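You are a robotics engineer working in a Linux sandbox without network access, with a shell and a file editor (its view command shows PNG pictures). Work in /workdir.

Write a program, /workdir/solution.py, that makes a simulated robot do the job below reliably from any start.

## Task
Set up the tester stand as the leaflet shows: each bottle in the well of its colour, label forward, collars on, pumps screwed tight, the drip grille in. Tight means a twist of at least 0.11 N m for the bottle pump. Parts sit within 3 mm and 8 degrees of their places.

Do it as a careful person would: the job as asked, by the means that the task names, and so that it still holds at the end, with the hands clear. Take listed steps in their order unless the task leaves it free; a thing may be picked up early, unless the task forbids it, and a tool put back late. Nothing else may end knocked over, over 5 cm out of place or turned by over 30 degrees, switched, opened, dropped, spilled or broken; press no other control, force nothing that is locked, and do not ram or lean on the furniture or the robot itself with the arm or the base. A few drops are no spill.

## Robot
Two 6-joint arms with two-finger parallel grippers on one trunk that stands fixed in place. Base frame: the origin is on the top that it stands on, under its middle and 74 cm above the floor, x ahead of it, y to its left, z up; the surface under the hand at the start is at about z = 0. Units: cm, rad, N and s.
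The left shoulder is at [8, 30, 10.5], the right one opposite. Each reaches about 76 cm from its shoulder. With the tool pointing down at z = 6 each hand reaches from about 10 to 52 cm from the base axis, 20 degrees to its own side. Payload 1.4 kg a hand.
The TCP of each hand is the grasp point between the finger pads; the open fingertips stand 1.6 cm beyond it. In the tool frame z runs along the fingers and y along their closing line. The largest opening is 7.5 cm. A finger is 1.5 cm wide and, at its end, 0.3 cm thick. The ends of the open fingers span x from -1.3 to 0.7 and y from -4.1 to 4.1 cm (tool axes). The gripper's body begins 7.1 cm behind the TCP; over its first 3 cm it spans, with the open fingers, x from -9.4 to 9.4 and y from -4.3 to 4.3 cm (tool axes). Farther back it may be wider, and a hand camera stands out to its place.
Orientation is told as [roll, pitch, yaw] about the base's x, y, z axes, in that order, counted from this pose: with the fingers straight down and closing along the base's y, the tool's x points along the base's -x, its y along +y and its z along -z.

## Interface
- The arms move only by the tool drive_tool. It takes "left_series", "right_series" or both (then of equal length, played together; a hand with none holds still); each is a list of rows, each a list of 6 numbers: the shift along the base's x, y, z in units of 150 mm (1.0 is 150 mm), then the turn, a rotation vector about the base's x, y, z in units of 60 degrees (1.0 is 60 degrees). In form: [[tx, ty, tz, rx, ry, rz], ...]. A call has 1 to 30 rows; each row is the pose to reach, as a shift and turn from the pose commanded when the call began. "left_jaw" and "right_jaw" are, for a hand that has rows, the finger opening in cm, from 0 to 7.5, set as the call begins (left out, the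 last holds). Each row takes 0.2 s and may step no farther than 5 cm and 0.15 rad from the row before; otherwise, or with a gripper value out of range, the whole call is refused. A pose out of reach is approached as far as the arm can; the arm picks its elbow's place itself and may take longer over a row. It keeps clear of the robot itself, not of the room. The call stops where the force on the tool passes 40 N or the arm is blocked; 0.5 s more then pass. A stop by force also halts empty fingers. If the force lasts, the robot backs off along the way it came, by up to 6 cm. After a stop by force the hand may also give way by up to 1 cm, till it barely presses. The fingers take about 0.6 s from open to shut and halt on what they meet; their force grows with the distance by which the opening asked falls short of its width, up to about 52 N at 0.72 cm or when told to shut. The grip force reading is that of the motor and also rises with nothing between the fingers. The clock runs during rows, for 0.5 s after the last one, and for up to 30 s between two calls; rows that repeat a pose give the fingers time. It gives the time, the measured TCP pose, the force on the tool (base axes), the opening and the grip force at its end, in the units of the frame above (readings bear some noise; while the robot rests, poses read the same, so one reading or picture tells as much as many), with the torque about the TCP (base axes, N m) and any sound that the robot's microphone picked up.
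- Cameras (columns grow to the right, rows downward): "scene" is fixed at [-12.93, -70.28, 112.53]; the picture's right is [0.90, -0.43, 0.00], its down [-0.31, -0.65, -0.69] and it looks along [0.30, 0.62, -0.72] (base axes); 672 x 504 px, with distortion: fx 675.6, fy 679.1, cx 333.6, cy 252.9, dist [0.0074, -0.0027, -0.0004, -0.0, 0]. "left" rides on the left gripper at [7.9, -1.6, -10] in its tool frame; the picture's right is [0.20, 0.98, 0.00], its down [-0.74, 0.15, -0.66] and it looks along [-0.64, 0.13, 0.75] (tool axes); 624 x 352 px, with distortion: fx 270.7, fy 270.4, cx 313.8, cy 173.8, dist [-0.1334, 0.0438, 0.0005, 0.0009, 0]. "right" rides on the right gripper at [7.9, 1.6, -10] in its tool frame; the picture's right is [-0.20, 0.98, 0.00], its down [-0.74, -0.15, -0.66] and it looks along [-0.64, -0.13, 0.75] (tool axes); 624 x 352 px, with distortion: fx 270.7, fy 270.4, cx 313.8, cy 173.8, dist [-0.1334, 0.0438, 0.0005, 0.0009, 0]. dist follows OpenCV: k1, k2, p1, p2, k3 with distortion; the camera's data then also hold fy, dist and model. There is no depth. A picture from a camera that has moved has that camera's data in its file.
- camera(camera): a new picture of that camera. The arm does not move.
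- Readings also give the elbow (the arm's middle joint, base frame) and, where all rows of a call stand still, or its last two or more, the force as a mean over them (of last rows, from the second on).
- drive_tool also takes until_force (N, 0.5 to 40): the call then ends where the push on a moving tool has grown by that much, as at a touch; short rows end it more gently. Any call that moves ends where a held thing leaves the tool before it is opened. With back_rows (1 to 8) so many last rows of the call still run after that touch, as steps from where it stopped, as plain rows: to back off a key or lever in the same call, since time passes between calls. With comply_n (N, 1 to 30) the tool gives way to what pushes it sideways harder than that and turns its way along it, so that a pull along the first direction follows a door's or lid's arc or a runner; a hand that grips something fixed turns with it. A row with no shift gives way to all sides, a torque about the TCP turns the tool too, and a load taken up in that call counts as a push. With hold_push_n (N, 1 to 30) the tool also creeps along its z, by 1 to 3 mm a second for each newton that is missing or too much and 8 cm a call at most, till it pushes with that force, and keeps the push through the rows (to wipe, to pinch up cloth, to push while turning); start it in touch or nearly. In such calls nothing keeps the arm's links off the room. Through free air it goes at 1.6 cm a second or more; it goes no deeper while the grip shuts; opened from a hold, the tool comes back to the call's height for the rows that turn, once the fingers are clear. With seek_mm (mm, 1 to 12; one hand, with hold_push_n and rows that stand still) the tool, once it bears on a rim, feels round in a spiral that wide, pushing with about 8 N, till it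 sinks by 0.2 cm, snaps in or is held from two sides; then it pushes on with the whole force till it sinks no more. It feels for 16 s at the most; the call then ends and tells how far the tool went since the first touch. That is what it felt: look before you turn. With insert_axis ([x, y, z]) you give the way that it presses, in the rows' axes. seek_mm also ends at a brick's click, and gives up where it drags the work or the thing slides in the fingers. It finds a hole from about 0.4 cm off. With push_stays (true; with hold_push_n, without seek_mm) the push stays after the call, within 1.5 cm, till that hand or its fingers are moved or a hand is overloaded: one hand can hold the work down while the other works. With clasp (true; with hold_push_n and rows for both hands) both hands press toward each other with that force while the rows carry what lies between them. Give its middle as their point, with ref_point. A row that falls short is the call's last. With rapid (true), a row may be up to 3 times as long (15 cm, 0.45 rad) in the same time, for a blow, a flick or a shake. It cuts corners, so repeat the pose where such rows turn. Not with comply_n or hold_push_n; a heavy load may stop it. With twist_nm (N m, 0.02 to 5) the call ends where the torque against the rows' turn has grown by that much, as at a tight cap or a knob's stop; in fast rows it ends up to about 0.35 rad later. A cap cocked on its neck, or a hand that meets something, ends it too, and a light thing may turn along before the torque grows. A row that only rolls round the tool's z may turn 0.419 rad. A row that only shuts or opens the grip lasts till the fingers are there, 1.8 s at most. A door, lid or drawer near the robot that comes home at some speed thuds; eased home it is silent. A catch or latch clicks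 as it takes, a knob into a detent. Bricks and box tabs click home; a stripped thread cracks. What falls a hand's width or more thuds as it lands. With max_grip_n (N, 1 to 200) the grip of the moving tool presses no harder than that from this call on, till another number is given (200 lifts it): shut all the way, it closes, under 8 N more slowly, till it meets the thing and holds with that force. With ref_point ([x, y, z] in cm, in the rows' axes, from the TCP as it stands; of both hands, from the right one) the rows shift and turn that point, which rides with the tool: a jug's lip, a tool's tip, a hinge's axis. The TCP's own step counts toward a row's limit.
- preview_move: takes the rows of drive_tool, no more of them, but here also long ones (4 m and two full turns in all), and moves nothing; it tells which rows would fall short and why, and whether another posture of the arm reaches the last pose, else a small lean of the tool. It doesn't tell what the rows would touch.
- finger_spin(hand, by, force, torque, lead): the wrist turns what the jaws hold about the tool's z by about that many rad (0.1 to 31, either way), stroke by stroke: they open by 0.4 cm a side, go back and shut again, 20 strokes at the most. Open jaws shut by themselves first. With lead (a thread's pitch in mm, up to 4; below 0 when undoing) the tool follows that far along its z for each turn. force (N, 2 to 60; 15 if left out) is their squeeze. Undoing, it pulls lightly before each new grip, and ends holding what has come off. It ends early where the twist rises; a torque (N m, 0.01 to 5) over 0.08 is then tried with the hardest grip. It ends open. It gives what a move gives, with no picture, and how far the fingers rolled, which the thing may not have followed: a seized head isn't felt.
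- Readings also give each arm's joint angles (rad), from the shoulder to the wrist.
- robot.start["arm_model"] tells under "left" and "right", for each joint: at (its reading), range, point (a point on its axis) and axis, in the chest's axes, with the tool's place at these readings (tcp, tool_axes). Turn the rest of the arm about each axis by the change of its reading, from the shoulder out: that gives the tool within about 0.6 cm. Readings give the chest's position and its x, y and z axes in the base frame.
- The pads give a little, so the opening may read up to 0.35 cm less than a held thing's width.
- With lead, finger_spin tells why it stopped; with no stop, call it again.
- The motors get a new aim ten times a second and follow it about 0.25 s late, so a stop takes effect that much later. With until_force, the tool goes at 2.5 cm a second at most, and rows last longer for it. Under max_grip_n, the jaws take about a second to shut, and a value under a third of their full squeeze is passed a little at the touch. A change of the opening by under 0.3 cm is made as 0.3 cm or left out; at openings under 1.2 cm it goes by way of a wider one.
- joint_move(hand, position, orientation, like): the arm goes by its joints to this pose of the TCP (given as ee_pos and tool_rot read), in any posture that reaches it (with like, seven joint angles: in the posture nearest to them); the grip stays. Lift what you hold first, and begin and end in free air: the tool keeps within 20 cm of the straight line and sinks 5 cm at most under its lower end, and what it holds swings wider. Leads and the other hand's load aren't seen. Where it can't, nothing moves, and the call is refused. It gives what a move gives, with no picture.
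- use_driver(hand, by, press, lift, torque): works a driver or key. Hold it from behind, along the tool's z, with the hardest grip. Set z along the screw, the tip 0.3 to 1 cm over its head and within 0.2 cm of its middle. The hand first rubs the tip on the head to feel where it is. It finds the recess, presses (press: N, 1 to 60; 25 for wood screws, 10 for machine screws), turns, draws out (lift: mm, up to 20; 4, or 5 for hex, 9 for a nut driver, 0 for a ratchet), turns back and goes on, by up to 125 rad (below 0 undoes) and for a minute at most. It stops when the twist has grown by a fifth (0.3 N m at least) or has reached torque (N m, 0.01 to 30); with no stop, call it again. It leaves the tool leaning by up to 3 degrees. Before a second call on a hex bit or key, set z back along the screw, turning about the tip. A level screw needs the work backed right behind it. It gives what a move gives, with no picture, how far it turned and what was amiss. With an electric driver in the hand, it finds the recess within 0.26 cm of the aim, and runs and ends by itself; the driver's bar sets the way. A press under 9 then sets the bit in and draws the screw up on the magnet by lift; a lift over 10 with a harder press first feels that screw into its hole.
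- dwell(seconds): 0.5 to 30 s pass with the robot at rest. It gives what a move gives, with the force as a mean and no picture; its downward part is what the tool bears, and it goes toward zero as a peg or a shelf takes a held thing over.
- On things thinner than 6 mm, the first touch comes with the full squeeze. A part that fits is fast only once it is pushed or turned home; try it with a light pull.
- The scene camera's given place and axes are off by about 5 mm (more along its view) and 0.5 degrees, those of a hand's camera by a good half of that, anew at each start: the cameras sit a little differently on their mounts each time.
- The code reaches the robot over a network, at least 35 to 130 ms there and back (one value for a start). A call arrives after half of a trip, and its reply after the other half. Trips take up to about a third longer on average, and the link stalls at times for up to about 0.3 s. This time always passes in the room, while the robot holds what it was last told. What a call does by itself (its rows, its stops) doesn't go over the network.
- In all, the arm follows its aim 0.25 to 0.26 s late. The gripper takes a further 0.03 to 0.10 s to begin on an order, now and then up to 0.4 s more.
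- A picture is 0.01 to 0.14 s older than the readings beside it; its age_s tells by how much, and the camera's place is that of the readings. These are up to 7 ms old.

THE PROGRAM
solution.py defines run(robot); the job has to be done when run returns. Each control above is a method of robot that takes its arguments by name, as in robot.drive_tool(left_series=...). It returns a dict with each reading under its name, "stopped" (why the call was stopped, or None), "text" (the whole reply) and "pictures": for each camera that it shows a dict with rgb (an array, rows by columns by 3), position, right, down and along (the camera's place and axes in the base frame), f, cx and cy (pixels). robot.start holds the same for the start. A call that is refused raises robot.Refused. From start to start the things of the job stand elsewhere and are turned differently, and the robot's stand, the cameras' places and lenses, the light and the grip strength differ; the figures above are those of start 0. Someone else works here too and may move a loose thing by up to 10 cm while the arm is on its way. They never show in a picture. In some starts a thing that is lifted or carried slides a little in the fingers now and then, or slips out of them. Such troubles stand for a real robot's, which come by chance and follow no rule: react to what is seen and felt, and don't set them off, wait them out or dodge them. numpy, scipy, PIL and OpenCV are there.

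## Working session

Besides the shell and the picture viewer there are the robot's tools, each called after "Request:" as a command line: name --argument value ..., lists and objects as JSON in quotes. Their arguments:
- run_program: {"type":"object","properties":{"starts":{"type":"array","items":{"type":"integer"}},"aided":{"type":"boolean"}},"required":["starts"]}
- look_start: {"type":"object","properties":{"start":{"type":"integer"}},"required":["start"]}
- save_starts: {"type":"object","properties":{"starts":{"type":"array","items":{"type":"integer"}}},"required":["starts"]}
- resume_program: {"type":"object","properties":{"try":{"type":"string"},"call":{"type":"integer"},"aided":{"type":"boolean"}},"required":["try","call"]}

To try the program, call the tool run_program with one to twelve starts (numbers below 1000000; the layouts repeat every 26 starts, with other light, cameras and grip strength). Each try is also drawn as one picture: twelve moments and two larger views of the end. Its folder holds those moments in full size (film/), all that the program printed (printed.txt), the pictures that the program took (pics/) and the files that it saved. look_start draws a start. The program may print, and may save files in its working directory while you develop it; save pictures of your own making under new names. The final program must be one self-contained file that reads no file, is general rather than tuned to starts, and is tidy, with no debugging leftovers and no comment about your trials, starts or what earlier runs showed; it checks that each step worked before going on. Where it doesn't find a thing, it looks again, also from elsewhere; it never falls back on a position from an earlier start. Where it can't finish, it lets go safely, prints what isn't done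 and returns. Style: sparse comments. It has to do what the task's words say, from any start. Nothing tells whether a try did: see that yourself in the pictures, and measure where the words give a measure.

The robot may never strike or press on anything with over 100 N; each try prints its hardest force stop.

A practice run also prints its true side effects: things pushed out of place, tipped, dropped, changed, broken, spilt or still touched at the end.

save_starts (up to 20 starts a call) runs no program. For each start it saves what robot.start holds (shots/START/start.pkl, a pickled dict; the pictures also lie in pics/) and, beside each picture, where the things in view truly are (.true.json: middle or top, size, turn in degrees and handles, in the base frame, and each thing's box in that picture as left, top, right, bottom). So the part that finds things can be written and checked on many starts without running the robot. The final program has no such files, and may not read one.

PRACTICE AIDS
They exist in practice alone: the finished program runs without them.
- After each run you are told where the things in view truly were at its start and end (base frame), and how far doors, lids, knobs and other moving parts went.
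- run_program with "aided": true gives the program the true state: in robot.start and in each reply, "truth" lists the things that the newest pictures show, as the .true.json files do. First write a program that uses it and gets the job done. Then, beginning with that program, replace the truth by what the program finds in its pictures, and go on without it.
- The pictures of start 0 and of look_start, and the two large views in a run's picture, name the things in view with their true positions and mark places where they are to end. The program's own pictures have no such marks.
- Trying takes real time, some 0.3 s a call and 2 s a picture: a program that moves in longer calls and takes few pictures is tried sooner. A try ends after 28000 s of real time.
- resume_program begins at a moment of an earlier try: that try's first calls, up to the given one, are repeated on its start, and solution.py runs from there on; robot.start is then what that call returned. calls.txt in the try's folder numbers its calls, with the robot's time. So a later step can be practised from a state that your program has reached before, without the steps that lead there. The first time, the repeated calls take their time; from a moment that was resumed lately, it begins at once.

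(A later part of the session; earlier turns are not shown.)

View /tmp/m1.png

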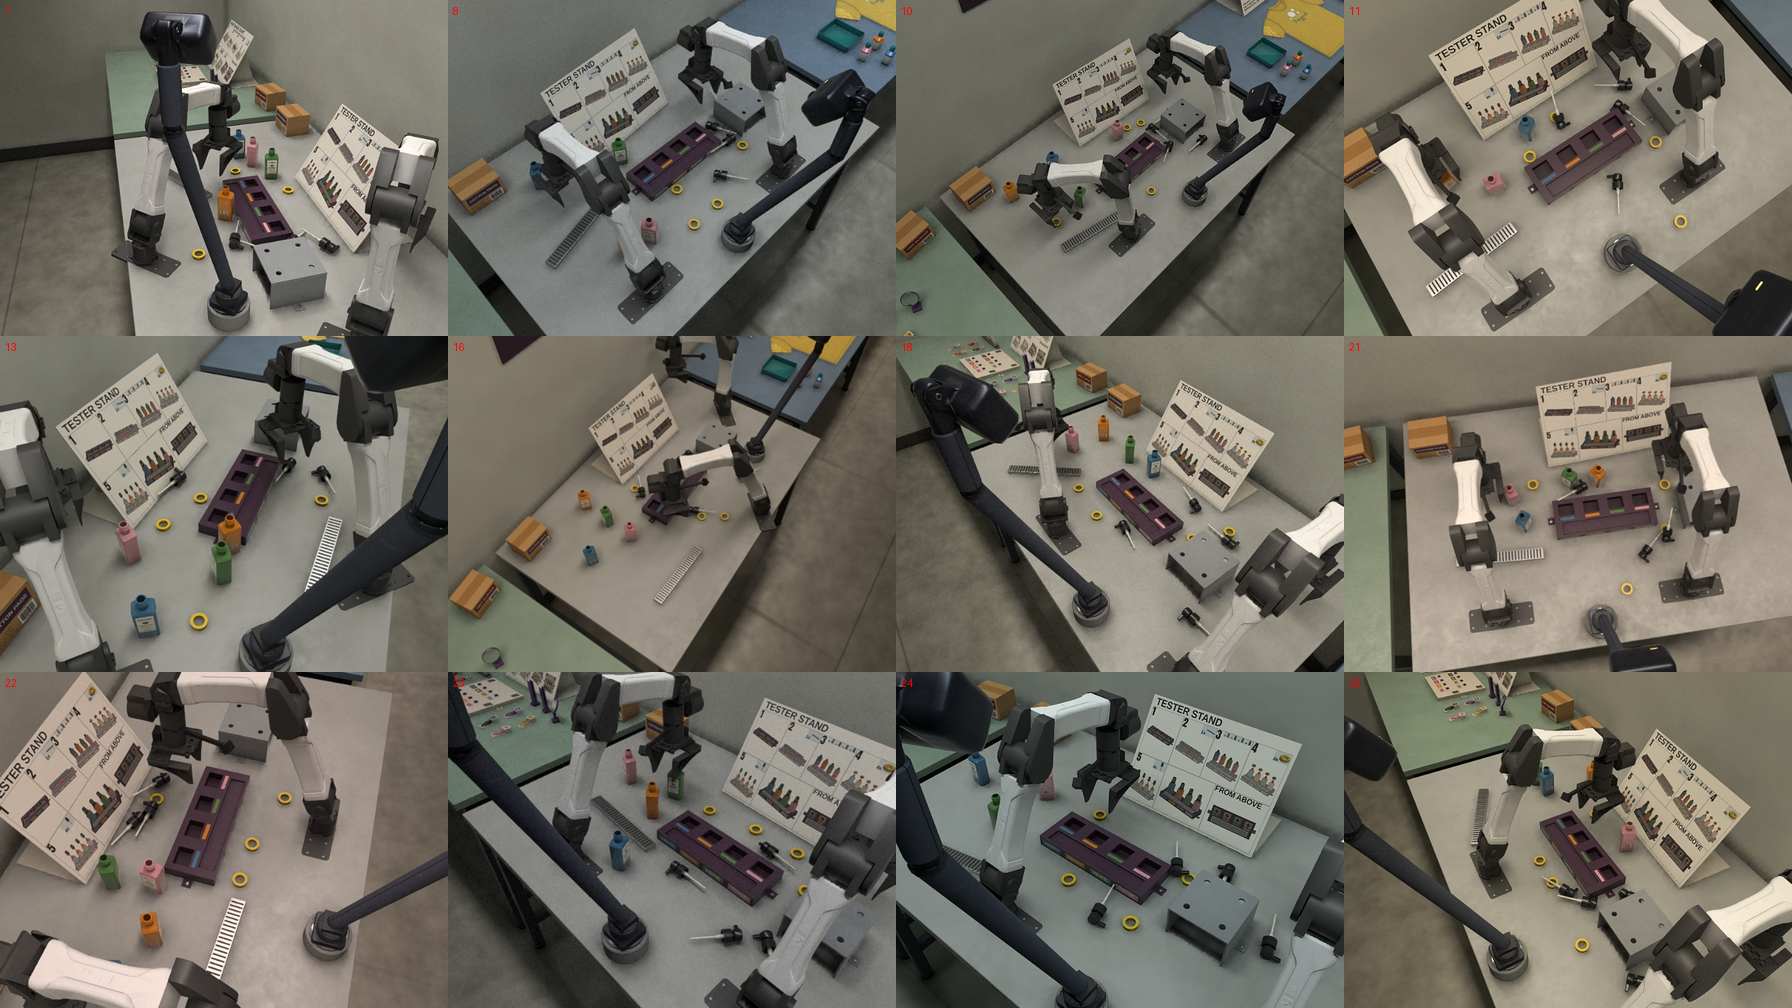

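View /workdir/runs/003_start4/pics/000_scene.png

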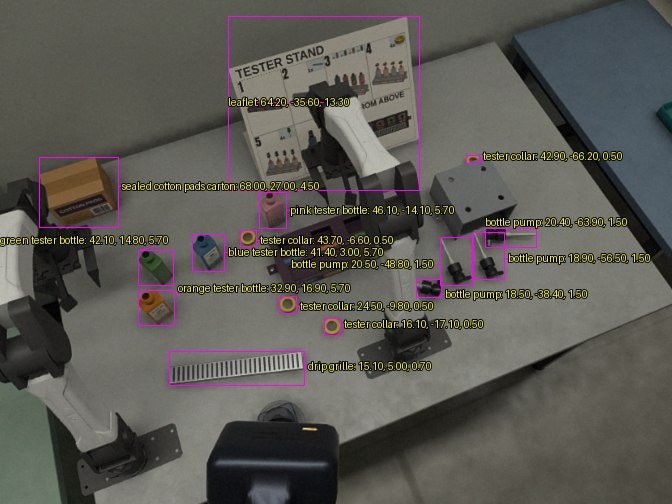

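```bash
cd /workdir; ls -R runs | head; python3 - <<'E'
import pickle
for s in range(26):
    d=pickle.load(open(f'/workdir/shots/{s}/start.pkl','rb'))
    p=d['pictures']
    print(s,p['scene']['rgb'].shape[:2],round(p['scene']['f']),p['scene']['dist'][:2],p['left']['rgb'].shape[:2],p['left']['f'],p['right']['f'],p['left']['cx'],p['left']['cy'],p['left']['dist'][:2],d['right_ee_pos'],d['left_tool_rot'])
E
which gcc g++ cc; pip list 2>/dev/null
```

```text
runs:
003_start4

runs/003_start4:
pics

runs/003_start4/pics:
000_left.json
000_left.png
000_right.json
0 (504, 672) 676 [ 0.0074 -0.0027] (352, 624) 270.7 270.7 313.8 173.8 [-0.1334  0.0438] [39.84, -29.57, 12.18] [-0.011, 0.012, 0.003]
1 (504, 672) 534 [ 0.0074 -0.0027] (352, 624) 270.7 270.7 313.8 173.8 [-0.1334  0.0438] [39.8, -29.47, 12.27] [-0.014, 0.01, 0.007]
2 (504, 672) 470 [ 0.0074 -0.0027] (352, 624) 270.7 270.7 313.8 173.8 [-0.1334  0.0438] [39.79, -29.49, 12.25] [-0.012, 0.009, 0.004]
3 (504, 672) 444 [ 0.0074 -0.0027] (352, 624) 270.7 270.7 313.8 173.8 [-0.1334  0.0438] [39.82, -29.52, 12.2] [-0.009, 0.008, -0.005]
4 (504, 672) 525 [ 0.0074 -0.0027] (352, 624) 270.7 270.7 313.8 173.8 [-0.1334  0.0438] [39.83, -29.45, 12.2] [-0.012, 0.012, 0.005]
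5 (504, 672) 674 [ 0.0074 -0.0027] (352, 624) 270.7 270.7 313.8 173.8 [-0.1334  0.0438] [39.73, -29.53, 12.15] [-0.014, 0.01, 0.005]
6 (504, 672) 676 [ 0.0074 -0.0027] (352, 624) 270.7 270.7 313.8 173.8 [-0.1334  0.0438] [30.66, -29.54, 12.68] [-0.012, 0.012, 0.007]
7 (504, 672) 676 [ 0.0074 -0.0027] (352, 624) 270.7 270.7 313.8 173.8 [-0.1334  0.0438] [30.59, -29.47, 12.54] [-0.01, 0.012, 0.005]
8 (504, 672) 676 [ 0.0074 -0.0027] (352, 624) 270.7 270.7 313.8 173.8 [-0.1334  0.0438] [39.82, -29.38, 12.16] [-0.01, 0.01, 0.007]
9 (504, 672) 659 [ 0.0074 -0.0027] (352, 624) 270.7 270.7 313.8 173.8 [-0.1334  0.0438] [39.79, -29.49, 12.19] [-0.011, 0.012, 0.007]
10 (504, 672) 676 [ 0.0074 -0.0027] (352, 624) 270.7 270.7 313.8 173.8 [-0.1334  0.0438] [39.79, -29.48, 12.19] [0.002, 0.012, 0.014]
11 (504, 672) 586 [ 0.0074 -0.0027] (352, 624) 270.7 270.7 313.8 173.8 [-0.1334  0.0438] [39.77, -29.48, 12.17] [-0.01, 0.012, 0.005]
12 (504, 672) 489 [ 0.0074 -0.0027] (352, 624) 270.7 270.7 313.8 173.8 [-0.1334  0.0438] [39.79, -29.46, 12.18] [-0.009, 0.012, 0.006]
13 (504, 672) 588 [ 0.0074 -0.0027] (352, 624) 270.7 270.7 313.8 173.8 [-0.1334  0.0438] [39.81, -29.44, 12.22] [-0.012, 0.014, 0.005]
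14 (504, 672) 654 [ 0.0074 -0.0027] (352, 624) 270.7 270.7 313.8 173.8 [-0.1334  0.0438] [39.79, -29.51, 12.47] [-0.012, 0.009, 0.007]
15 (504, 672) 639 [ 0.0074 -0.0027] (352, 624) 270.7 270.7 313.8 173.8 [-0.1334  0.0438] [39.8, -29.47, 12.34] [-0.01, 0.012, 0.007]
16 (504, 672) 676 [ 0.0074 -0.0027] (352, 624) 270.7 270.7 313.8 173.8 [-0.1334  0.0438] [23.63, -46.14, 12.48] [-0.012, 0.009, 0.002]
17 (504, 672) 593 [ 0.0074 -0.0027] (352, 624) 270.7 270.7 313.8 173.8 [-0.1334  0.0438] [39.81, -29.42, 12.19] [-0.011, 0.01, 0.007]
18 (504, 672) 514 [ 0.0074 -0.0027] (352, 624) 270.7 270.7 313.8 173.8 [-0.1334  0.0438] [39.79, -29.53, 12.19] [0.005, 0.007, 0.018]
19 (504, 672) 676 [ 0.0074 -0.0027] (352, 624) 270.7 270.7 313.8 173.8 [-0.1334  0.0438] [39.79, -29.45, 12.38] [-0.012, 0.016, 0.004]
20 (504, 672) 676 [ 0.0074 -0.0027] (352, 624) 270.7 270.7 313.8 173.8 [-0.1334  0.0438] [39.77, -29.47, 12.2] [-0.011, 0.009, 0.004]
21 (504, 672) 676 [ 0.0074 -0.0027] (352, 624) 270.7 270.7 313.8 173.8 [-0.1334  0.0438] [39.79, -29.4, 12.18] [-0.012, 0.012, 0.005]
22 (504, 672) 676 [ 0.0074 -0.0027] (352, 624) 270.7 270.7 313.8 173.8 [-0.1334  0.0438] [39.76, -29.51, 12.2] [-0.01, 0.011, 0.002]
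23 (504, 672) 582 [ 0.0074 -0.0027] (352, 624) 270.7 270.7 313.8 173.8 [-0.1334  0.0438] [39.8, -29.51, 12.23] [-0.009, 0.012, 0.003]
24 (504, 672) 676 [ 0.0074 -0.0027] (352, 624) 270.7 270.7 313.8 173.8 [-0.1334  0.0438] [39.78, -29.42, 12.17] [-0.011, 0.012, 0.003]
25 (504, 672) 560 [ 0.0074 -0.0027] (352, 624) 270.7 270.7 313.8 173.8 [-0.1334  0.0438] [40.75, -29.48, 13.14] [-0.011, 0.012, 0.005]which: no gcc in (/usr/local/sbin:/usr/local/bin:/usr/sbin:/usr/bin:/sbin:/bin)
which: no g++ in (/usr/local/sbin:/usr/local/bin:/usr/sbin:/usr/bin:/sbin:/bin)
which: no cc in (/usr/local/sbin:/usr/local/bin:/usr/sbin:/usr/bin:/sbin:/bin)
```

```bash
mkdir -p /workdir/dev; cd /workdir/dev; cat > kin0.py <<'E'
import pickle, numpy as np
from scipy.spatial.transform import Rotation as Ro
np.set_printoptions(precision=3,suppress=True,linewidth=150)
def fk(m,q):
    R=np.eye(3); t=np.zeros(3); P=[];A=[]
    for i in range(7):
        a=np.array(m['axis'][i],float); p=np.array(m['point'][i])
        P.append(R@p+t); A.append(R@a)
        if not a.any(): continue
        Ri=Ro.from_rotvec(a/np.linalg.norm(a)*(q[i]-m['at'][i])).as_matrix()
        t=t+R@(p-Ri@p); R=R@Ri
    return R@np.array(m['tcp'])+t, R@np.array(m['tool_axes']).T, np.array(P),np.array(A)
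if __name__=='__main__':
  for s in (0,3,18):
    d=pickle.load(open(f'../shots/{s}/start.pkl','rb'))
    for h in ('left','right'):
        m=d['arm_model'][h]
        p,R,P,A=fk(m,[0,0,0,np.pi/2,0,np.pi/2,0])
        print(s,h,p);print(R.ravel());print(np.c_[P,A])
E
python3 kin0.py
```

```text
0 left [56.535 30.    28.007]
[-0.  0.  1. -0.  1. -0. -1.  0.  0.]
[[ 6.    30.    -4.09   0.     0.    -1.   ]
 [ 8.    29.998  0.    -0.     1.     0.   ]
 [ 8.    29.998  0.     0.     0.     0.   ]
 [ 7.996 29.997 26.404 -0.     1.     0.   ]
 [32.502 30.002 32.409 -0.     1.     0.   ]
 [39.907 29.996 36.355 -0.    -0.     1.   ]
 [43.433 30.006 32.405 -1.     0.    -0.   ]]
0 right [ 56.528 -29.999  28.005]
[ 0. -0.  1.  0.  1.  0. -1.  0.  0.]
[[  6.    -30.     -4.09    0.      0.      1.   ]
 [  8.    -29.996   0.      0.      1.      0.   ]
 [  8.    -29.996   0.      0.      0.      0.   ]
 [  7.997 -30.001  26.4     0.      1.      0.   ]
 [ 32.494 -29.998  32.403   0.      1.     -0.   ]
 [ 39.896 -29.999  36.362   0.     -0.     -1.   ]
 [ 43.426 -29.998  32.413   1.      0.      0.   ]]
3 left [56.532 29.998 27.998]
[-0. -0.  1. -0.  1.  0. -1.  0. -0.]
[[ 6.    30.    -4.09   0.     0.    -1.   ]
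 [ 7.998 29.996  0.    -0.     1.     0.   ]
 [ 7.998 29.996  0.     0.     0.     0.   ]
 [ 7.995 30.001 26.404 -0.     1.     0.   ]
 [32.5   29.999 32.402 -0.     1.     0.   ]
 [39.901 30.002 36.351 -0.    -0.     1.   ]
 [43.431 30.006 32.398 -1.    -0.     0.   ]]
3 right [ 56.533 -30.003  27.996]
[-0. -0.  1.  0.  1.  0. -1. -0. -0.]
[[  6.    -30.     -4.09    0.      0.      1.   ]
 [  8.    -29.994   0.     -0.      1.      0.   ]
 [  8.    -29.994   0.      0.      0.      0.   ]
 [  8.003 -29.995  26.405  -0.      1.      0.   ]
 [ 32.5   -30.     32.402  -0.      1.      0.   ]
 [ 39.904 -29.997  36.349  -0.     -0.     -1.   ]
 [ 43.433 -29.997  32.398   1.      0.     -0.   ]]
18 left [56.533 29.997 28.009]
[ 0. -0.  1.  0.  1.  0. -1. -0.  0.]
[[ 6.    30.    -4.09   0.     0.    -1.   ]
 [ 7.999 29.994 -0.    -0.     1.     0.   ]
 [ 7.999 29.994  0.     0.     0.     0.   ]
 [ 7.995 30.    26.399 -0.     1.    -0.   ]
 [32.5   30.    32.409 -0.     1.    -0.   ]
 [39.905 30.001 36.357 -0.    -0.     1.   ]
 [43.43  30.    32.411 -1.    -0.    -0.   ]]
18 right [ 56.523 -30.003  27.997]
[-0. -0.  1. -0.  1.  0. -1. -0.  0.]
[[  6.    -30.     -4.09    0.      0.      1.   ]
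 [  8.    -29.994   0.      0.      1.      0.   ]
 [  8.    -29.994   0.      0.      0.      0.   ]
 [  8.003 -30.002  26.401   0.      1.     -0.   ]
 [ 32.5   -29.993  32.403   0.      1.     -0.   ]
 [ 39.893 -29.999  36.35    0.     -0.     -1.   ]
 [ 43.422 -30.004  32.399   1.      0.      0.   ]]
```

```bash
cd /workdir/dev; cat > x0.py <<'E'
import numpy as np, time, pickle
from scipy.spatial.transform import Rotation as Ro
R0=np.diag([-1.,1,-1])
class X:
    def __init__(s,robot):
        s.r=robot; s.last=robot.start; s.log=[]
    def pose(s,h):
        return np.array(s.last[h+'_ee_pos']), Ro.from_euler('xyz',s.last[h+'_tool_rot']).as_matrix()@R0
    def go(s,h,p,rpy,jaw=None,step=2.5,**kw):
        p0,Rc=s.pose(h); R1=Ro.from_euler('xyz',rpy,degrees=True).as_matrix()@R0
        d=np.array(p)-p0; w=Ro.from_matrix(R1@Rc.T).as_rotvec()
        n=int(max(1,np.ceil(np.linalg.norm(d)/step),np.ceil(np.linalg.norm(w)/0.12)))
        rows=[list(d*k/n/15)+list(w*k/n/(np.pi/3)) for k in range(1,n+1)]
        if n<29: rows+= [rows[-1]]*2
        a={h+'_series':rows}
        if jaw is not None: a[h+'_jaw']=jaw
        t=time.time(); s.last=s.r.drive_tool(**a,**kw)
        print('go',h,p,rpy,'->',s.last[h+'_ee_pos'],s.last[h+'_tool_rot'],s.last[h+'_joint angles'],s.last[h+'_contact_force'],s.last[h+'_gripper_width'],s.last['stopped'],list(s.last.get('pictures',{})),'%.1fs'%(time.time()-t),s.last['time'])
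    def look(s,c):
        t=time.time(); o=s.r.camera(camera=c); s.log.append(o)
        pickle.dump(s.log,open('log.pkl','wb'))
        return o
E
cat x0.py > ../solution.py; cat >> ../solution.py <<'E'
def run(robot):
    x=X(robot)
    x.go('left',[30,30,17],[0,0,0]); print(x.last['text']); print(x.last.keys())
    o=x.look('left'); print(o['text'],o.keys())
    x.go('left',[28,14,17],[0,0,-20]); x.look('left')
    x.go('left',[28,14,17],[0,0,-70]); x.look('left')
    x.go('right',[30,-30,17],[0,0,0]); x.look('right'); x.look('scene')
    x.go('right',[28,-33,14],[0,0,0]); x.look('right')
    x.go('right',[34,-36,10],[0,0,0]); x.look('right')
    x.go('right',[34,-22,10],[0,0,0]); x.look('right')
    x.go('right',[36,-32,20],[0,-35,0]); x.look('right')
    x.go('right',[44,-32,25],[0,-45,0]); x.look('right')
    x.go('right',[25,-46,15],[0,0,-60]); x.look('right'); x.look('scene')
    x.go('right',[20,-50,8],[0,0,-90]); x.look('right')
    x.go('right',[20,-50,14],[0,0,-90],jaw=0); x.look('right')
    print(robot.preview_move(right_series=[[0,0,2,0,0,0]])['text'])
E
```

```text
(no output)
```

Request:
run_program --starts '[4]' --aided true

```text
start 4: the program ran to its end; ended at 27 s after 27 calls; force stops 0; side effects: none; picture: runs/004_start4/film.png
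truly, at the start (base frame, cm): blue tester bottle middle [41.4, 3.0, 5.7], turned -67.0 degrees; tester collar middle [43.7, -6.6, 0.5], turned -39.0 degrees; orange tester bottle middle [32.9, 16.9, 5.7], turned -69.0 degrees; tester collar middle [24.5, -9.8, 0.5], turned 146.0 degrees; green tester bottle middle [42.1, 14.8, 5.7], turned 31.0 degrees; tester collar middle [16.1, -17.1, 0.5], turned 4.0 degrees; pink tester bottle middle [46.1, -14.1, 5.7], turned 100.0 degrees; tester collar middle [42.9, -66.2, 0.5], turned 141.0 degrees; drip grille middle [15.1, 5.0, 0.7], turned -105.0 degrees; bottle pump middle [18.9, -56.5, 1.5], turned -106.0 degrees; bottle pump middle [20.4, -63.9, 1.5], turned 147.0 degrees; bottle pump middle [18.5, -38.4, 1.5], turned -46.0 degrees; bottle pump middle [20.5, -48.8, 1.5], turned -103.0 degrees; leaflet middle [64.2, -35.6, 13.3], turned -90.0 degrees; sealed cotton pads carton middle [68.0, 27.0, 4.5], turned -89.0 degrees; sealed tint gloves carton middle [68.0, 55.0, 4.5], turned -82.0 degrees
truly, at the end (base frame, cm): blue tester bottle middle [41.4, 3.0, 5.7], turned -67.0 degrees; tester collar middle [43.7, -6.6, 0.5], turned -39.0 degrees; orange tester bottle middle [32.9, 16.9, 5.7], turned -69.0 degrees; tester collar middle [24.5, -9.8, 0.5], turned 146.0 degrees; green tester bottle middle [42.1, 14.8, 5.7], turned 31.0 degrees; tester collar middle [16.1, -17.1, 0.5], turned 4.0 degrees; pink tester bottle middle [46.1, -14.1, 5.7], turned 100.0 degrees; tester collar middle [42.9, -66.2, 0.5], turned 141.0 degrees; drip grille middle [15.1, 5.0, 0.7], turned -105.0 degrees; bottle pump middle [18.9, -56.5, 1.5], turned -106.0 degrees; bottle pump middle [20.4, -63.9, 1.5], turned 147.0 degrees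; bottle pump middle [18.5, -38.4, 1.5], turned -46.0 degrees; bottle pump middle [20.5, -48.8, 1.5], turned -103.0 degrees; sealed cotton pads carton middle [68.0, 27.0, 4.5], turned -89.0 degrees
t_mean force', 'left_ft_torque', 'left_gripper_width', 'left_grip_force', 'left_joint angles', 'left_elbow', 'right_ee_pos', 'right_tool_rot', 'right_contact_force', 'right_mean force', 'right_ft_torque', 'right_gripper_width', 'right_grip_force', 'right_joint angles', 'right_elbow', "left joints allow a turn about the tool's z of", 'chest position', 'chest axes', 'truth', 'pictures'])
taken dict_keys(['stopped', 'text', 'taken', 'truth', 'pictures'])
go left [28, 14, 17] [0, 0, -20] -> [27.36, 14.45, 17.0] [0.0, 0.002, -0.354] [0.59, 0.147, 0.0, 1.489, 1.508, 1.571, 0.236] [-1.8, 1.5, -1.0] 7.49 None [] 1.6s 4.5
go left [28, 14, 17] [0, 0, -70] -> [28.17, 14.0, 17.15] [0.002, -0.005, -1.202] [0.703, 0.159, 0.0, 1.468, 1.51, 1.571, -0.499] [0.1, 0.0, 0.1] 7.49 None [] 1.8s 7.2
go right [30, -30, 17] [0, 0, 0] -> [30.44, -29.74, 16.86] [0.011, -0.005, 0.0] [0.003, 0.068, 0.0, 1.581, 1.487, 1.56, 0.003] [1.9, 1.1, 0.6] 7.49 None [] 1.1s 9.3
go right [28, -33, 14] [0, 0, 0] -> [27.53, -32.83, 13.99] [0.0, 0.019, -0.005] [-0.108, -0.024, 0.0, 1.794, 1.391, 1.573, -0.103] [2.0, 1.0, 0.2] 7.49 None [] 0.8s 10.9
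go right [34, -36, 10] [0, 0, 0] -> [33.46, -35.98, 10.13] [-0.004, -0.002, 0.007] [-0.183, 0.199, 0.0, 1.7, 1.241, 1.573, -0.19] [-1.2, 1.0, -0.9] 7.49 None [] 0.9s 12.8
go right [34, -22, 10] [0, 0, 0] -> [34.22, -22.43, 10.11] [0.004, -0.014, 0.009] [0.229, 0.229, 0.0, 1.662, 1.237, 1.571, 0.22] [-1.9, -1.0, -1.5] 7.49 None [] 1.5s 15.1
go right [36, -32, 20] [0, -35, 0] -> [36.33, -31.83, 19.97] [-0.011, -0.597, -0.016] [-0.063, -0.227, 0.0, 1.794, 0.979, 1.555, -0.038] [1.4, 0.9, 2.0] 7.49 None [] 1.4s 17.4
go right [44, -32, 25] [0, -45, 0] -> [43.32, -32.01, 24.55] [0.01, -0.777, -0.007] [-0.073, -0.084, 0.0, 1.573, 0.878, 1.513, -0.047] [-2.9, 1.3, -2.2] 7.49 None [] 0.8s 19.3
go right [25, -46, 15] [0, 0, -60] -> [26.12, -46.21, 15.87] [0.019, -0.049, -1.026] [-0.731, 0.065, 0.0, 1.618, 1.405, 1.567, 0.295] [0.1, 0.4, 1.4] 7.49 None [] 2.0s 22.6
go right [20, -50, 8] [0, 0, -90] -> [19.69, -49.86, 7.96] [-0.01, 0.024, -1.571] [-1.059, 0.066, 0.0, 1.943, 1.159, 1.567, 0.511] [0.7, -0.2, 0.8] 7.49 None [] 1.1s 24.8
go right [20, -50, 14] [0, 0, -90] -> [19.96, -50.05, 12.77] [-0.012, 0.026, -1.574] [-1.054, 0.061, 0.0, 1.756, 1.353, 1.569, 0.52] [0.2, -1.0, -0.5] 0.0 None [] 1.1s 26.5
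right hand would fall short: row 1 (row 1: joint 4 at its end (1 is at the shoulder); short by 25.8 cm and 0.0 rad; no clear posture reaches the last pose from here)
```

```bash
cd /workdir; ls runs/004_start4 runs/004_start4/pics | head -60 | tr '\n' ' '; head -30 runs/004_start4/printed.txt | cut -c1-250; cat > dev/mont.py <<'E'
import sys,glob
from PIL import Image, ImageDraw
def mont(fs,out,cols=3,scale=1.0,flip=True):
    ims=[]
    for f in fs:
        im=Image.open(f).convert('RGB')
        if flip and im.size==(624,352): im=im.rotate(180)
        if scale!=1: im=im.resize((int(im.width*scale),int(im.height*scale)),Image.LANCZOS)
        ImageDraw.Draw(im).text((3,3),f.split('/')[-1][:-4],fill='red'); ims.append(im)
    w=max(i.width for i in ims);h=max(i.height for i in ims)
    W=Image.new('RGB',(w*min(cols,len(ims)),h*((len(ims)+cols-1)//cols)))
    for k,i in enumerate(ims): W.paste(i,((k%cols)*w,(k//cols)*h))
    W.save(out)
if __name__=='__main__':
    mont(sys.argv[3:],'/tmp/m.png',int(sys.argv[1]),float(sys.argv[2]))
E
python3 dev/mont.py 3 1 $(ls runs/004_start4/pics/*.png | grep -v scene | grep -v 000_)
```

```text
runs/004_start4: calls.txt film film.png log.pkl pics printed.txt solution.py  runs/004_start4/pics: 000_left.json 000_left.png 000_right.json 000_right.png 000_scene.json 000_scene.png 002_left.json 002_left.png 004_left.json 004_left.png 007_left.json 007_left.png 009_right.json 009_right.png 010_scene.json 010_scene.png 012_right.json 012_right.png 014_right.json 014_right.png 017_right.json 017_right.png 019_right.json 019_right.png 021_right.json 021_right.png 024_right.json 024_right.png 025_scene.json 025_scene.png 027_right.json 027_right.png 029_right.json 029_right.png go left [30, 30, 17] [0, 0, 0] -> [30.56, 29.61, 16.88] [-0.011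, -0.007, 0.002] [0.007, 0.072, 0.0, 1.576, 1.487, 1.56, 0.009] [1.8, -0.4, 1.4] 7.49 None [] 0.9s 2.0
time: 2.0
left_ee_pos: [30.56, 29.61, 16.88]
left_tool_rot: [-0.011, -0.007, 0.002]
left_contact_force: [1.8, -0.4, 1.4]
left_mean force: [1.51, -0.62, 0.8]
left_ft_torque: [-0.04, -0.03, -0.01]
left_gripper_width: 7.49
left_grip_force: 0.0
left_joint angles: [0.007, 0.072, 0.0, 1.576, 1.487, 1.56, 0.009]
left_elbow: [9.92, 30.01, 36.8]
right_ee_pos: [39.84, -29.42, 12.2]
right_tool_rot: [0.012, 0.019, -0.004]
right_contact_force: [-0.5, -1.1, -0.1]
right_mean force: [-0.06, -0.22, 0.41]
right_ft_torque: [-0.03, -0.03, -0.01]
right_gripper_width: 7.49
right_grip_force: 0.0
right_joint angles: [0.01, 0.452, 0.0, 1.283, 1.424, 1.559, 0.014]
right_elbow: [19.5, -29.89, 34.2]
left joints allow a turn about the tool's z of: [2.094, -2.094]
chest position: [0.02, -0.0, 10.53]
chest axes: [[1.0, 0.0, 0.0], [0.0, 1.0, 0.0], [0.0, 0.0, 1.0]]
dict_keys(['stopped', 'text', 'time', 'left_ee_pos', 'left_tool_rot', 'left_contact_force', 'left_mean force', 'left_ft_torque', 'left_gripper_width', 'left_grip_force', 'left_joint angles', 'left_elbow', 'right_ee_pos', 'right_tool_rot', 'right_cont
taken dict_keys(['stopped', 'text', 'taken', 'truth', 'pictures'])
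go left [28, 14, 17] [0, 0, -20] -> [27.36, 14.45, 17.0] [0.0, 0.002, -0.354] [0.59, 0.147, 0.0, 1.489, 1.508, 1.571, 0.236] [-1.8, 1.5, -1.0] 7.49 None [] 1.6s 4.5
go left [28, 14, 17] [0, 0, -70] -> [28.17, 14.0, 17.15] [0.002, -0.005, -1.202] [0.703, 0.159, 0.0, 1.468, 1.51, 1.571, -0.499] [0.1, 0.0, 0.1] 7.49 None [] 1.8s 7.2
go right [30, -30, 17] [0, 0, 0] -> [30.44, -29.74, 16.86] [0.011, -0.005, 0.0] [0.003, 0.068, 0.0, 1.581, 1.487, 1.56, 0.003] [1.9, 1.1, 0.6] 7.49 None [] 1.1s 9.3
go right [28, -33, 14] [0, 0, 0] -> [27.53, -32.83, 13.99] [0.0, 0.019, -0.005] [-0.108, -0.024, 0.0, 1.794, 1.391, 1.573, -0.103] [2.0, 1.0, 0.2] 7.49 None [] 0.8s 10.9
go right [34, -36, 10] [0, 0, 0] -> [33.46, -35.98, 10.13] [-0.004, -0.002, 0.007] [-0.183, 0.199, 0.0, 1.7, 1.241, 1.573, -0.19] [-1.2, 1.0, -0.9] 7.49 None [] 0.9s 12.8
```

View /tmp/m.png

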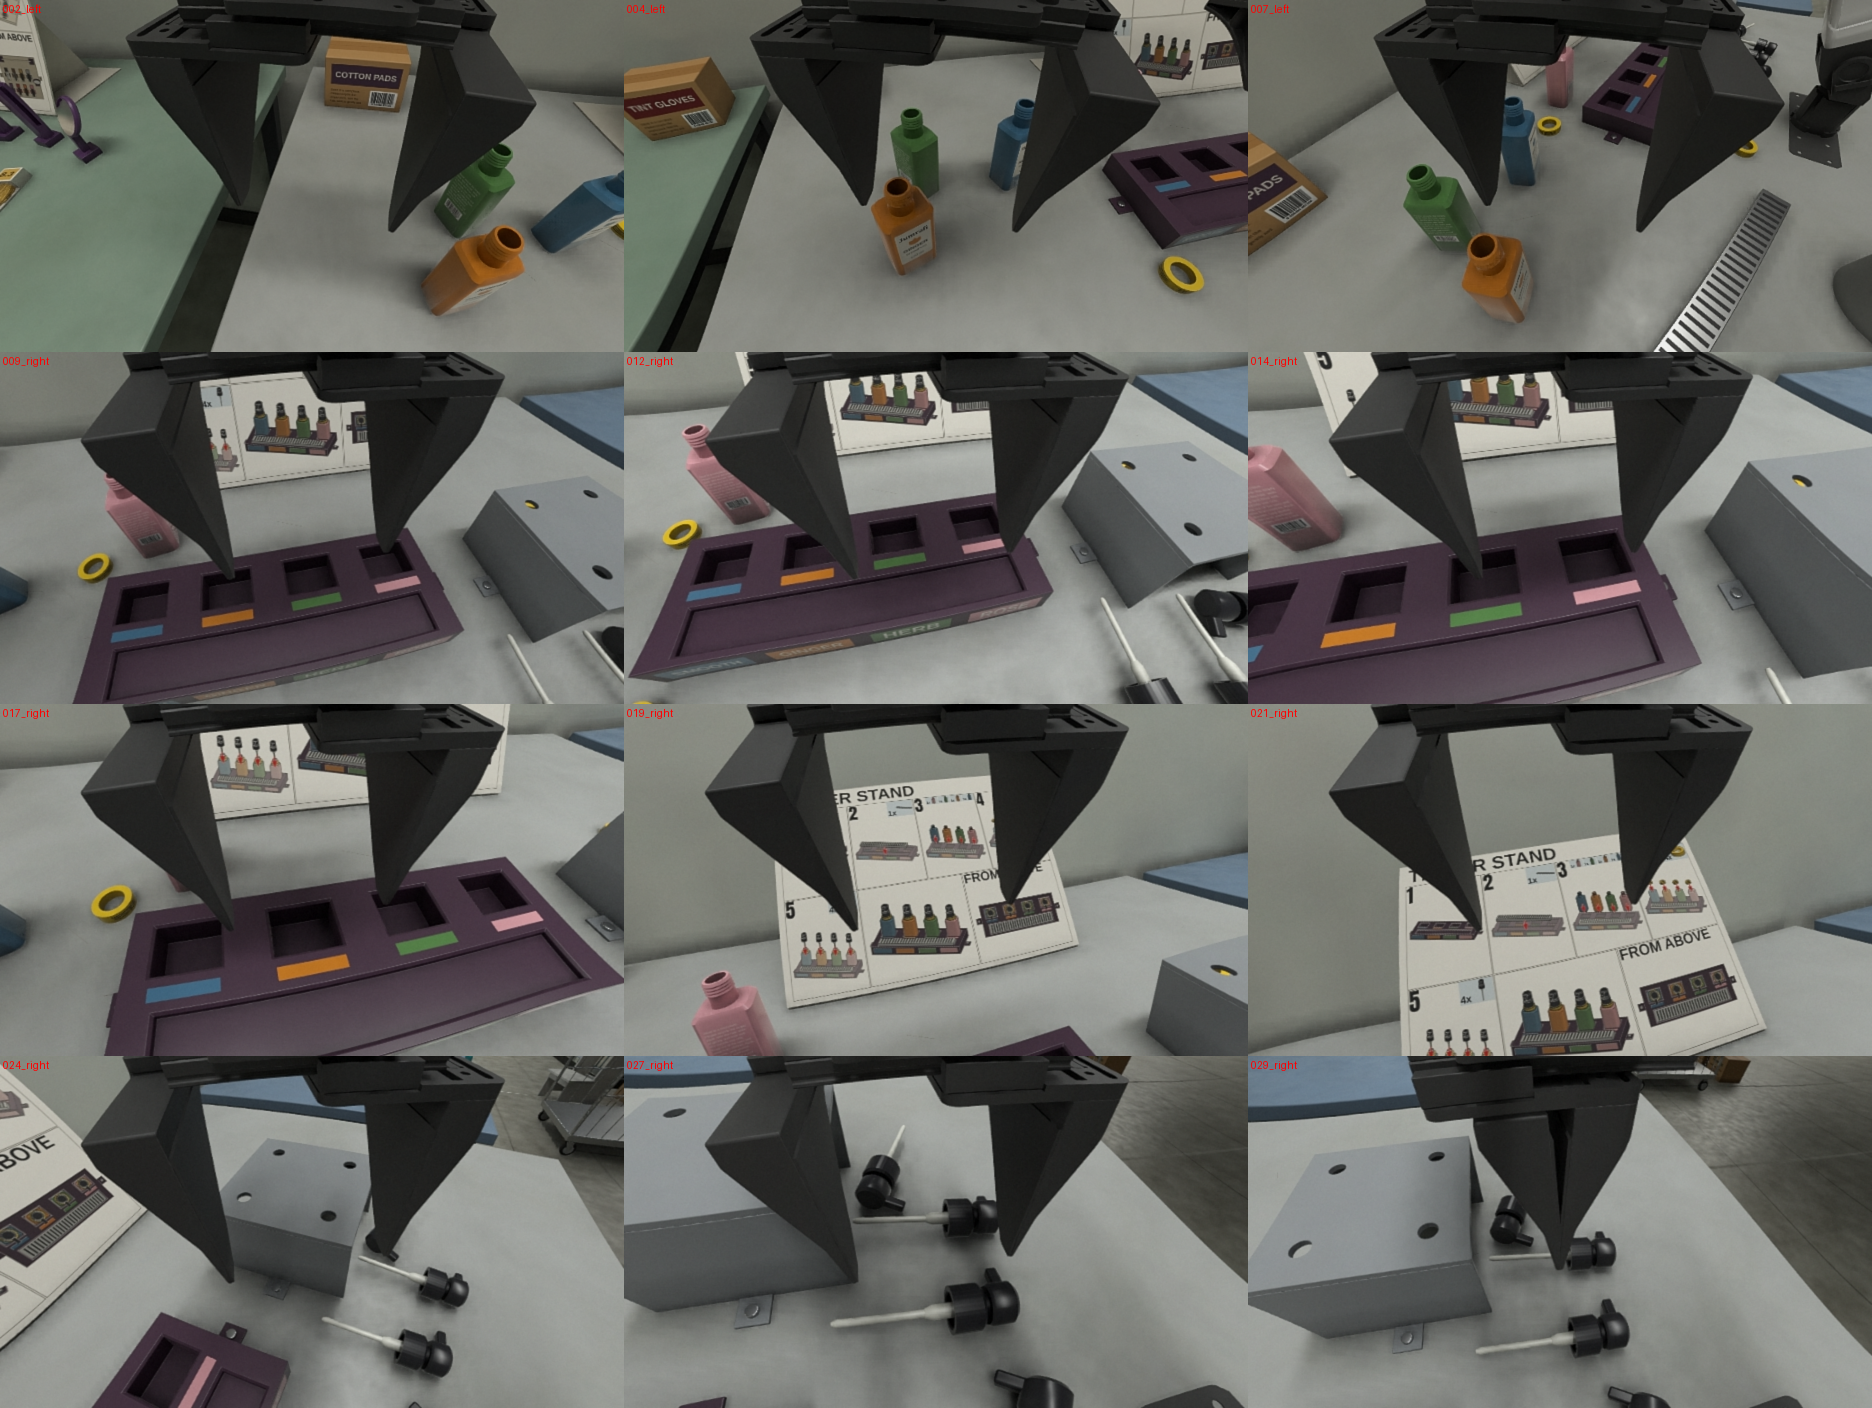

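```bash
cd /workdir; python3 -c "
from PIL import Image
a=Image.open('runs/004_start4/pics/021_right.png').rotate(180).crop((140,130,530,352)).resize((1170,666),Image.BICUBIC)
b=Image.open('runs/004_start4/pics/027_right.png').rotate(180).crop((190,60,430,300)).resize((666,666),Image.BICUBIC)
W=Image.new('RGB',(1836,666));W.paste(a,(0,0));W.paste(b,(1170,0));W.save('/tmp/a.png')"
python3 - <<'E'
import pickle
L=pickle.load(open('/workdir/runs/004_start4/log.pkl','rb'))
o=L[1]; print(o['text'], o['taken']); print(o['truth'])
E
cat runs/004_start4/calls.txt | head -5 | cut -c1-200; ls runs/004_start4/film
```

```text
taken 
[{'name': 'blue tester bottle', 'centre': [41.4, 3.0, 5.7], 'size': [4.6, 3.6, 11.4], 'yaw': -67.0, 'tilt': 0, 'foot_top_z': [0.0, 11.4]}, {'name': 'tester collar', 'centre': [43.7, -6.6, 0.5], 'size': [3.6, 3.4, 1.0], 'yaw': -39.0, 'tilt': 0, 'foot_top_z': [0.0, 1.0]}, {'name': 'orange tester bottle', 'centre': [32.9, 16.9, 5.7], 'size': [4.6, 3.6, 11.4], 'yaw': -69.0, 'tilt': 0, 'foot_top_z': [0.0, 11.4]}, {'name': 'tester collar', 'centre': [24.5, -9.8, 0.5], 'size': [3.6, 3.4, 1.0], 'yaw': 146.0, 'tilt': 0, 'foot_top_z': [0.0, 1.0]}, {'name': 'green tester bottle', 'centre': [42.1, 14.8, 5.7], 'size': [4.6, 3.6, 11.4], 'yaw': 31.0, 'tilt': 0, 'foot_top_z': [0.0, 11.4]}, {'name': 'tester collar', 'centre': [16.1, -17.1, 0.5], 'size': [3.6, 3.4, 1.0], 'yaw': 4.0, 'tilt': 0, 'foot_top_z': [0.0, 1.0]}, {'name': 'pink tester bottle', 'centre': [46.1, -14.1, 5.7], 'size': [4.6, 3.6, 11.4], 'yaw': 100.0, 'tilt': 0, 'foot_top_z': [0.0, 11.4]}, {'name': 'tester collar', 'centre': [42.9, -66.2, 0.5], 'size': [3.6, 3.4, 1.0], 'yaw': 141.0, 'tilt': 0, 'foot_top_z': [0.0, 1.0]}, {'name': 'drip grille', 'centre': [15.1, 5.0, 0.7], 'size': [28.0, 3.6, 1.4], 'yaw':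 -105.0, 'tilt': 0, 'foot_top_z': [0.0, 1.4]}, {'name': 'bottle pump', 'centre': [18.9, -56.5, 1.5], 'size': [3.1, 4.6, 11.4], 'yaw': -106.0, 'tilt': 93, 'foot_top_z': [-0.9, 3.8]}, {'name': 'bottle pump', 'centre': [20.4, -63.9, 1.5], 'size': [3.1, 4.6, 11.4], 'yaw': 147.0, 'tilt': 93, 'foot_top_z': [-0.9, 3.8]}, {'name': 'bottle pump', 'centre': [18.5, -38.4, 1.5], 'size': [3.1, 4.6, 11.4], 'yaw': -46.0, 'tilt': 93, 'foot_top_z': [-0.9, 3.8]}, {'name': 'bottle pump', 'centre': [20.5, -48.8, 1.5], 'size': [3.1, 4.6, 11.4], 'yaw': -103.0, 'tilt': 93, 'foot_top_z': [-0.9, 3.8]}, {'name': 'leaflet', 'centre': [64.2, -35.6, 13.3], 'size': [42.0, 19.3, 26.5], 'yaw': -90.0, 'tilt': 0, 'foot_top_z': [0.0, 26.5]}, {'name': 'sealed cotton pads carton', 'centre': [68.0, 27.0, 4.5], 'size': [13.0, 10.0, 9.0], 'yaw': -89.0, 'tilt': 0, 'foot_top_z': [0.0, 9.0]}]
1 2.0 s drive_tool
2 2.1 s camera
3 4.5 s drive_tool
4 4.6 s camera
5 7.2 s drive_tool
00_0s.png
01_7s.png
02_7s.png
03_9s.png
04_9s.png
05_15s.png
06_15s.png
07_23s.png
08_23s.png
09_23s.png
10_23s.png
11_27s.png
```

View /tmp/a.png

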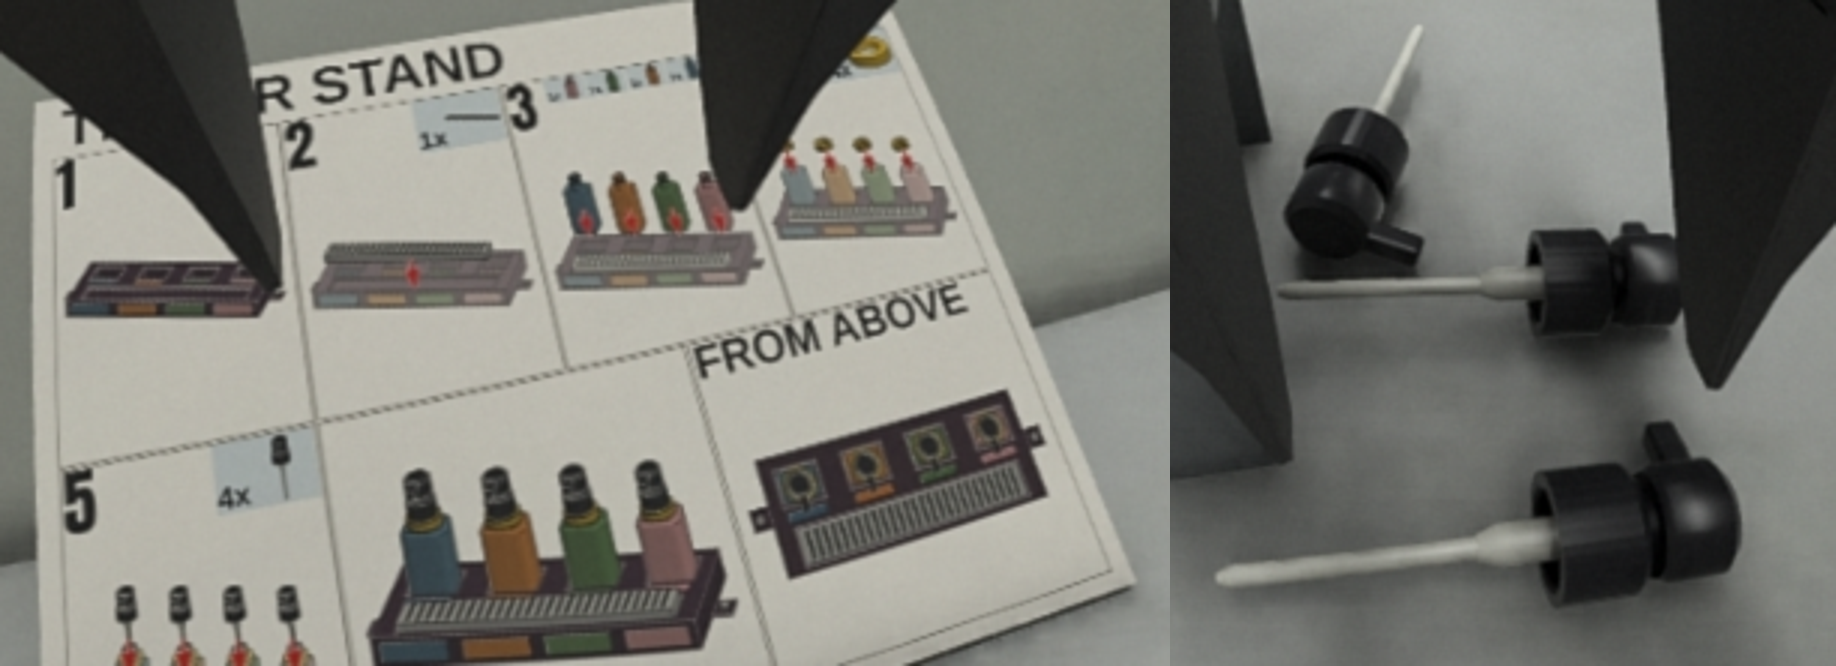

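```bash
cd /workdir/dev; cat > u.py <<'E'
import json, numpy as np, cv2, pickle
from scipy.spatial.transform import Rotation as Ro
np.set_printoptions(precision=3,suppress=True,linewidth=170)
def loadpic(base):
    d=json.load(open(base+'.json')); d['rgb']=cv2.imread(base+'.png')[:,:,::-1].copy(); return d
def camT(d):
    R=np.array([d['right'],d['down'],d['along']],float).T; U,_,V=np.linalg.svd(R)
    T=np.eye(4);T[:3,:3]=U@V;T[:3,3]=d['position'];return T
def proj(d,P,T=None):
    T=camT(d) if T is None else T
    c=(np.asarray(P,float)-T[:3,3])@T[:3,:3]; x=c[...,0]/c[...,2];y=c[...,1]/c[...,2]
    k1,k2,p1,p2,k3=d['dist']; r=x*x+y*y; g=1+k1*r+k2*r*r
    return np.stack([d['f']*(x*g+2*p1*x*y+p2*(r+2*x*x))+d['cx'],d['fy']*(y*g+p1*(r+2*y*y)+2*p2*x*y)+d['cy']],-1)
def ray(d,uv,T=None):
    T=camT(d) if T is None else T
    K=np.array([[d['f'],0,d['cx']],[0,d['fy'],d['cy']],[0,0,1]])
    n=cv2.undistortPointsIter(np.array(uv,float).reshape(-1,1,2),K,np.array(d['dist'],float),None,None,(3,50,1e-9)).reshape(-1,2)
    v=np.c_[n,np.ones(len(n))]@T[:3,:3].T; return v/np.linalg.norm(v,axis=1)[:,None]
def onz(d,uv,z,T=None):
    T=camT(d) if T is None else T
    v=ray(d,uv,T); return T[:3,3]+v*((z-T[2,3])/v[:,2])[:,None]
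def zoom(rgb,box,k,grid=10,gain=1.0):
    x0,y0,x1,y1=box
    M=np.array([[k,0,-k*x0],[0,k,-k*y0]],float)
    im=cv2.warpAffine(rgb,M,(int((x1-x0)*k),int((y1-y0)*k)),flags=cv2.INTER_CUBIC)
    im=(255*(im/255.)**(1/gain)).astype(np.uint8)
    if grid:
        for x in range(-(-x0//grid)*grid,x1,grid):
            cv2.line(im,(int((x-x0)*k),0),(int((x-x0)*k),6),(255,0,0)); cv2.putText(im,str(x),(int((x-x0)*k)-10,16),0,.35,(255,0,0))
        for y in range(-(-y0//grid)*grid,y1,grid):
            cv2.line(im,(0,int((y-y0)*k)),(6,int((y-y0)*k)),(255,0,0)); cv2.putText(im,str(y),(8,int((y-y0)*k)+4),0,.35,(255,0,0))
    return im
def save(im,f='/tmp/a.png'): cv2.imwrite(f,np.ascontiguousarray(im[:,:,::-1]))
def vcat(L):
    w=max(i.shape[1] for i in L); return np.vstack([np.pad(i,((0,0),(0,w-i.shape[1]),(0,0))) for i in L])
def hcat(L):
    h=max(i.shape[0] for i in L); return np.hstack([np.pad(i,((0,h-i.shape[0]),(0,0),(0,0))) for i in L])
E
python3 - <<'E'
from u import *
a=loadpic('../runs/004_start4/pics/012_right'); b=loadpic('../runs/004_start4/pics/017_right')
save(vcat([zoom(a['rgb'],(0,0,624,230),3,20,1.6),zoom(b['rgb'],(0,0,624,220),3,20,1.6)]))
E
```

```text
(no output)
```

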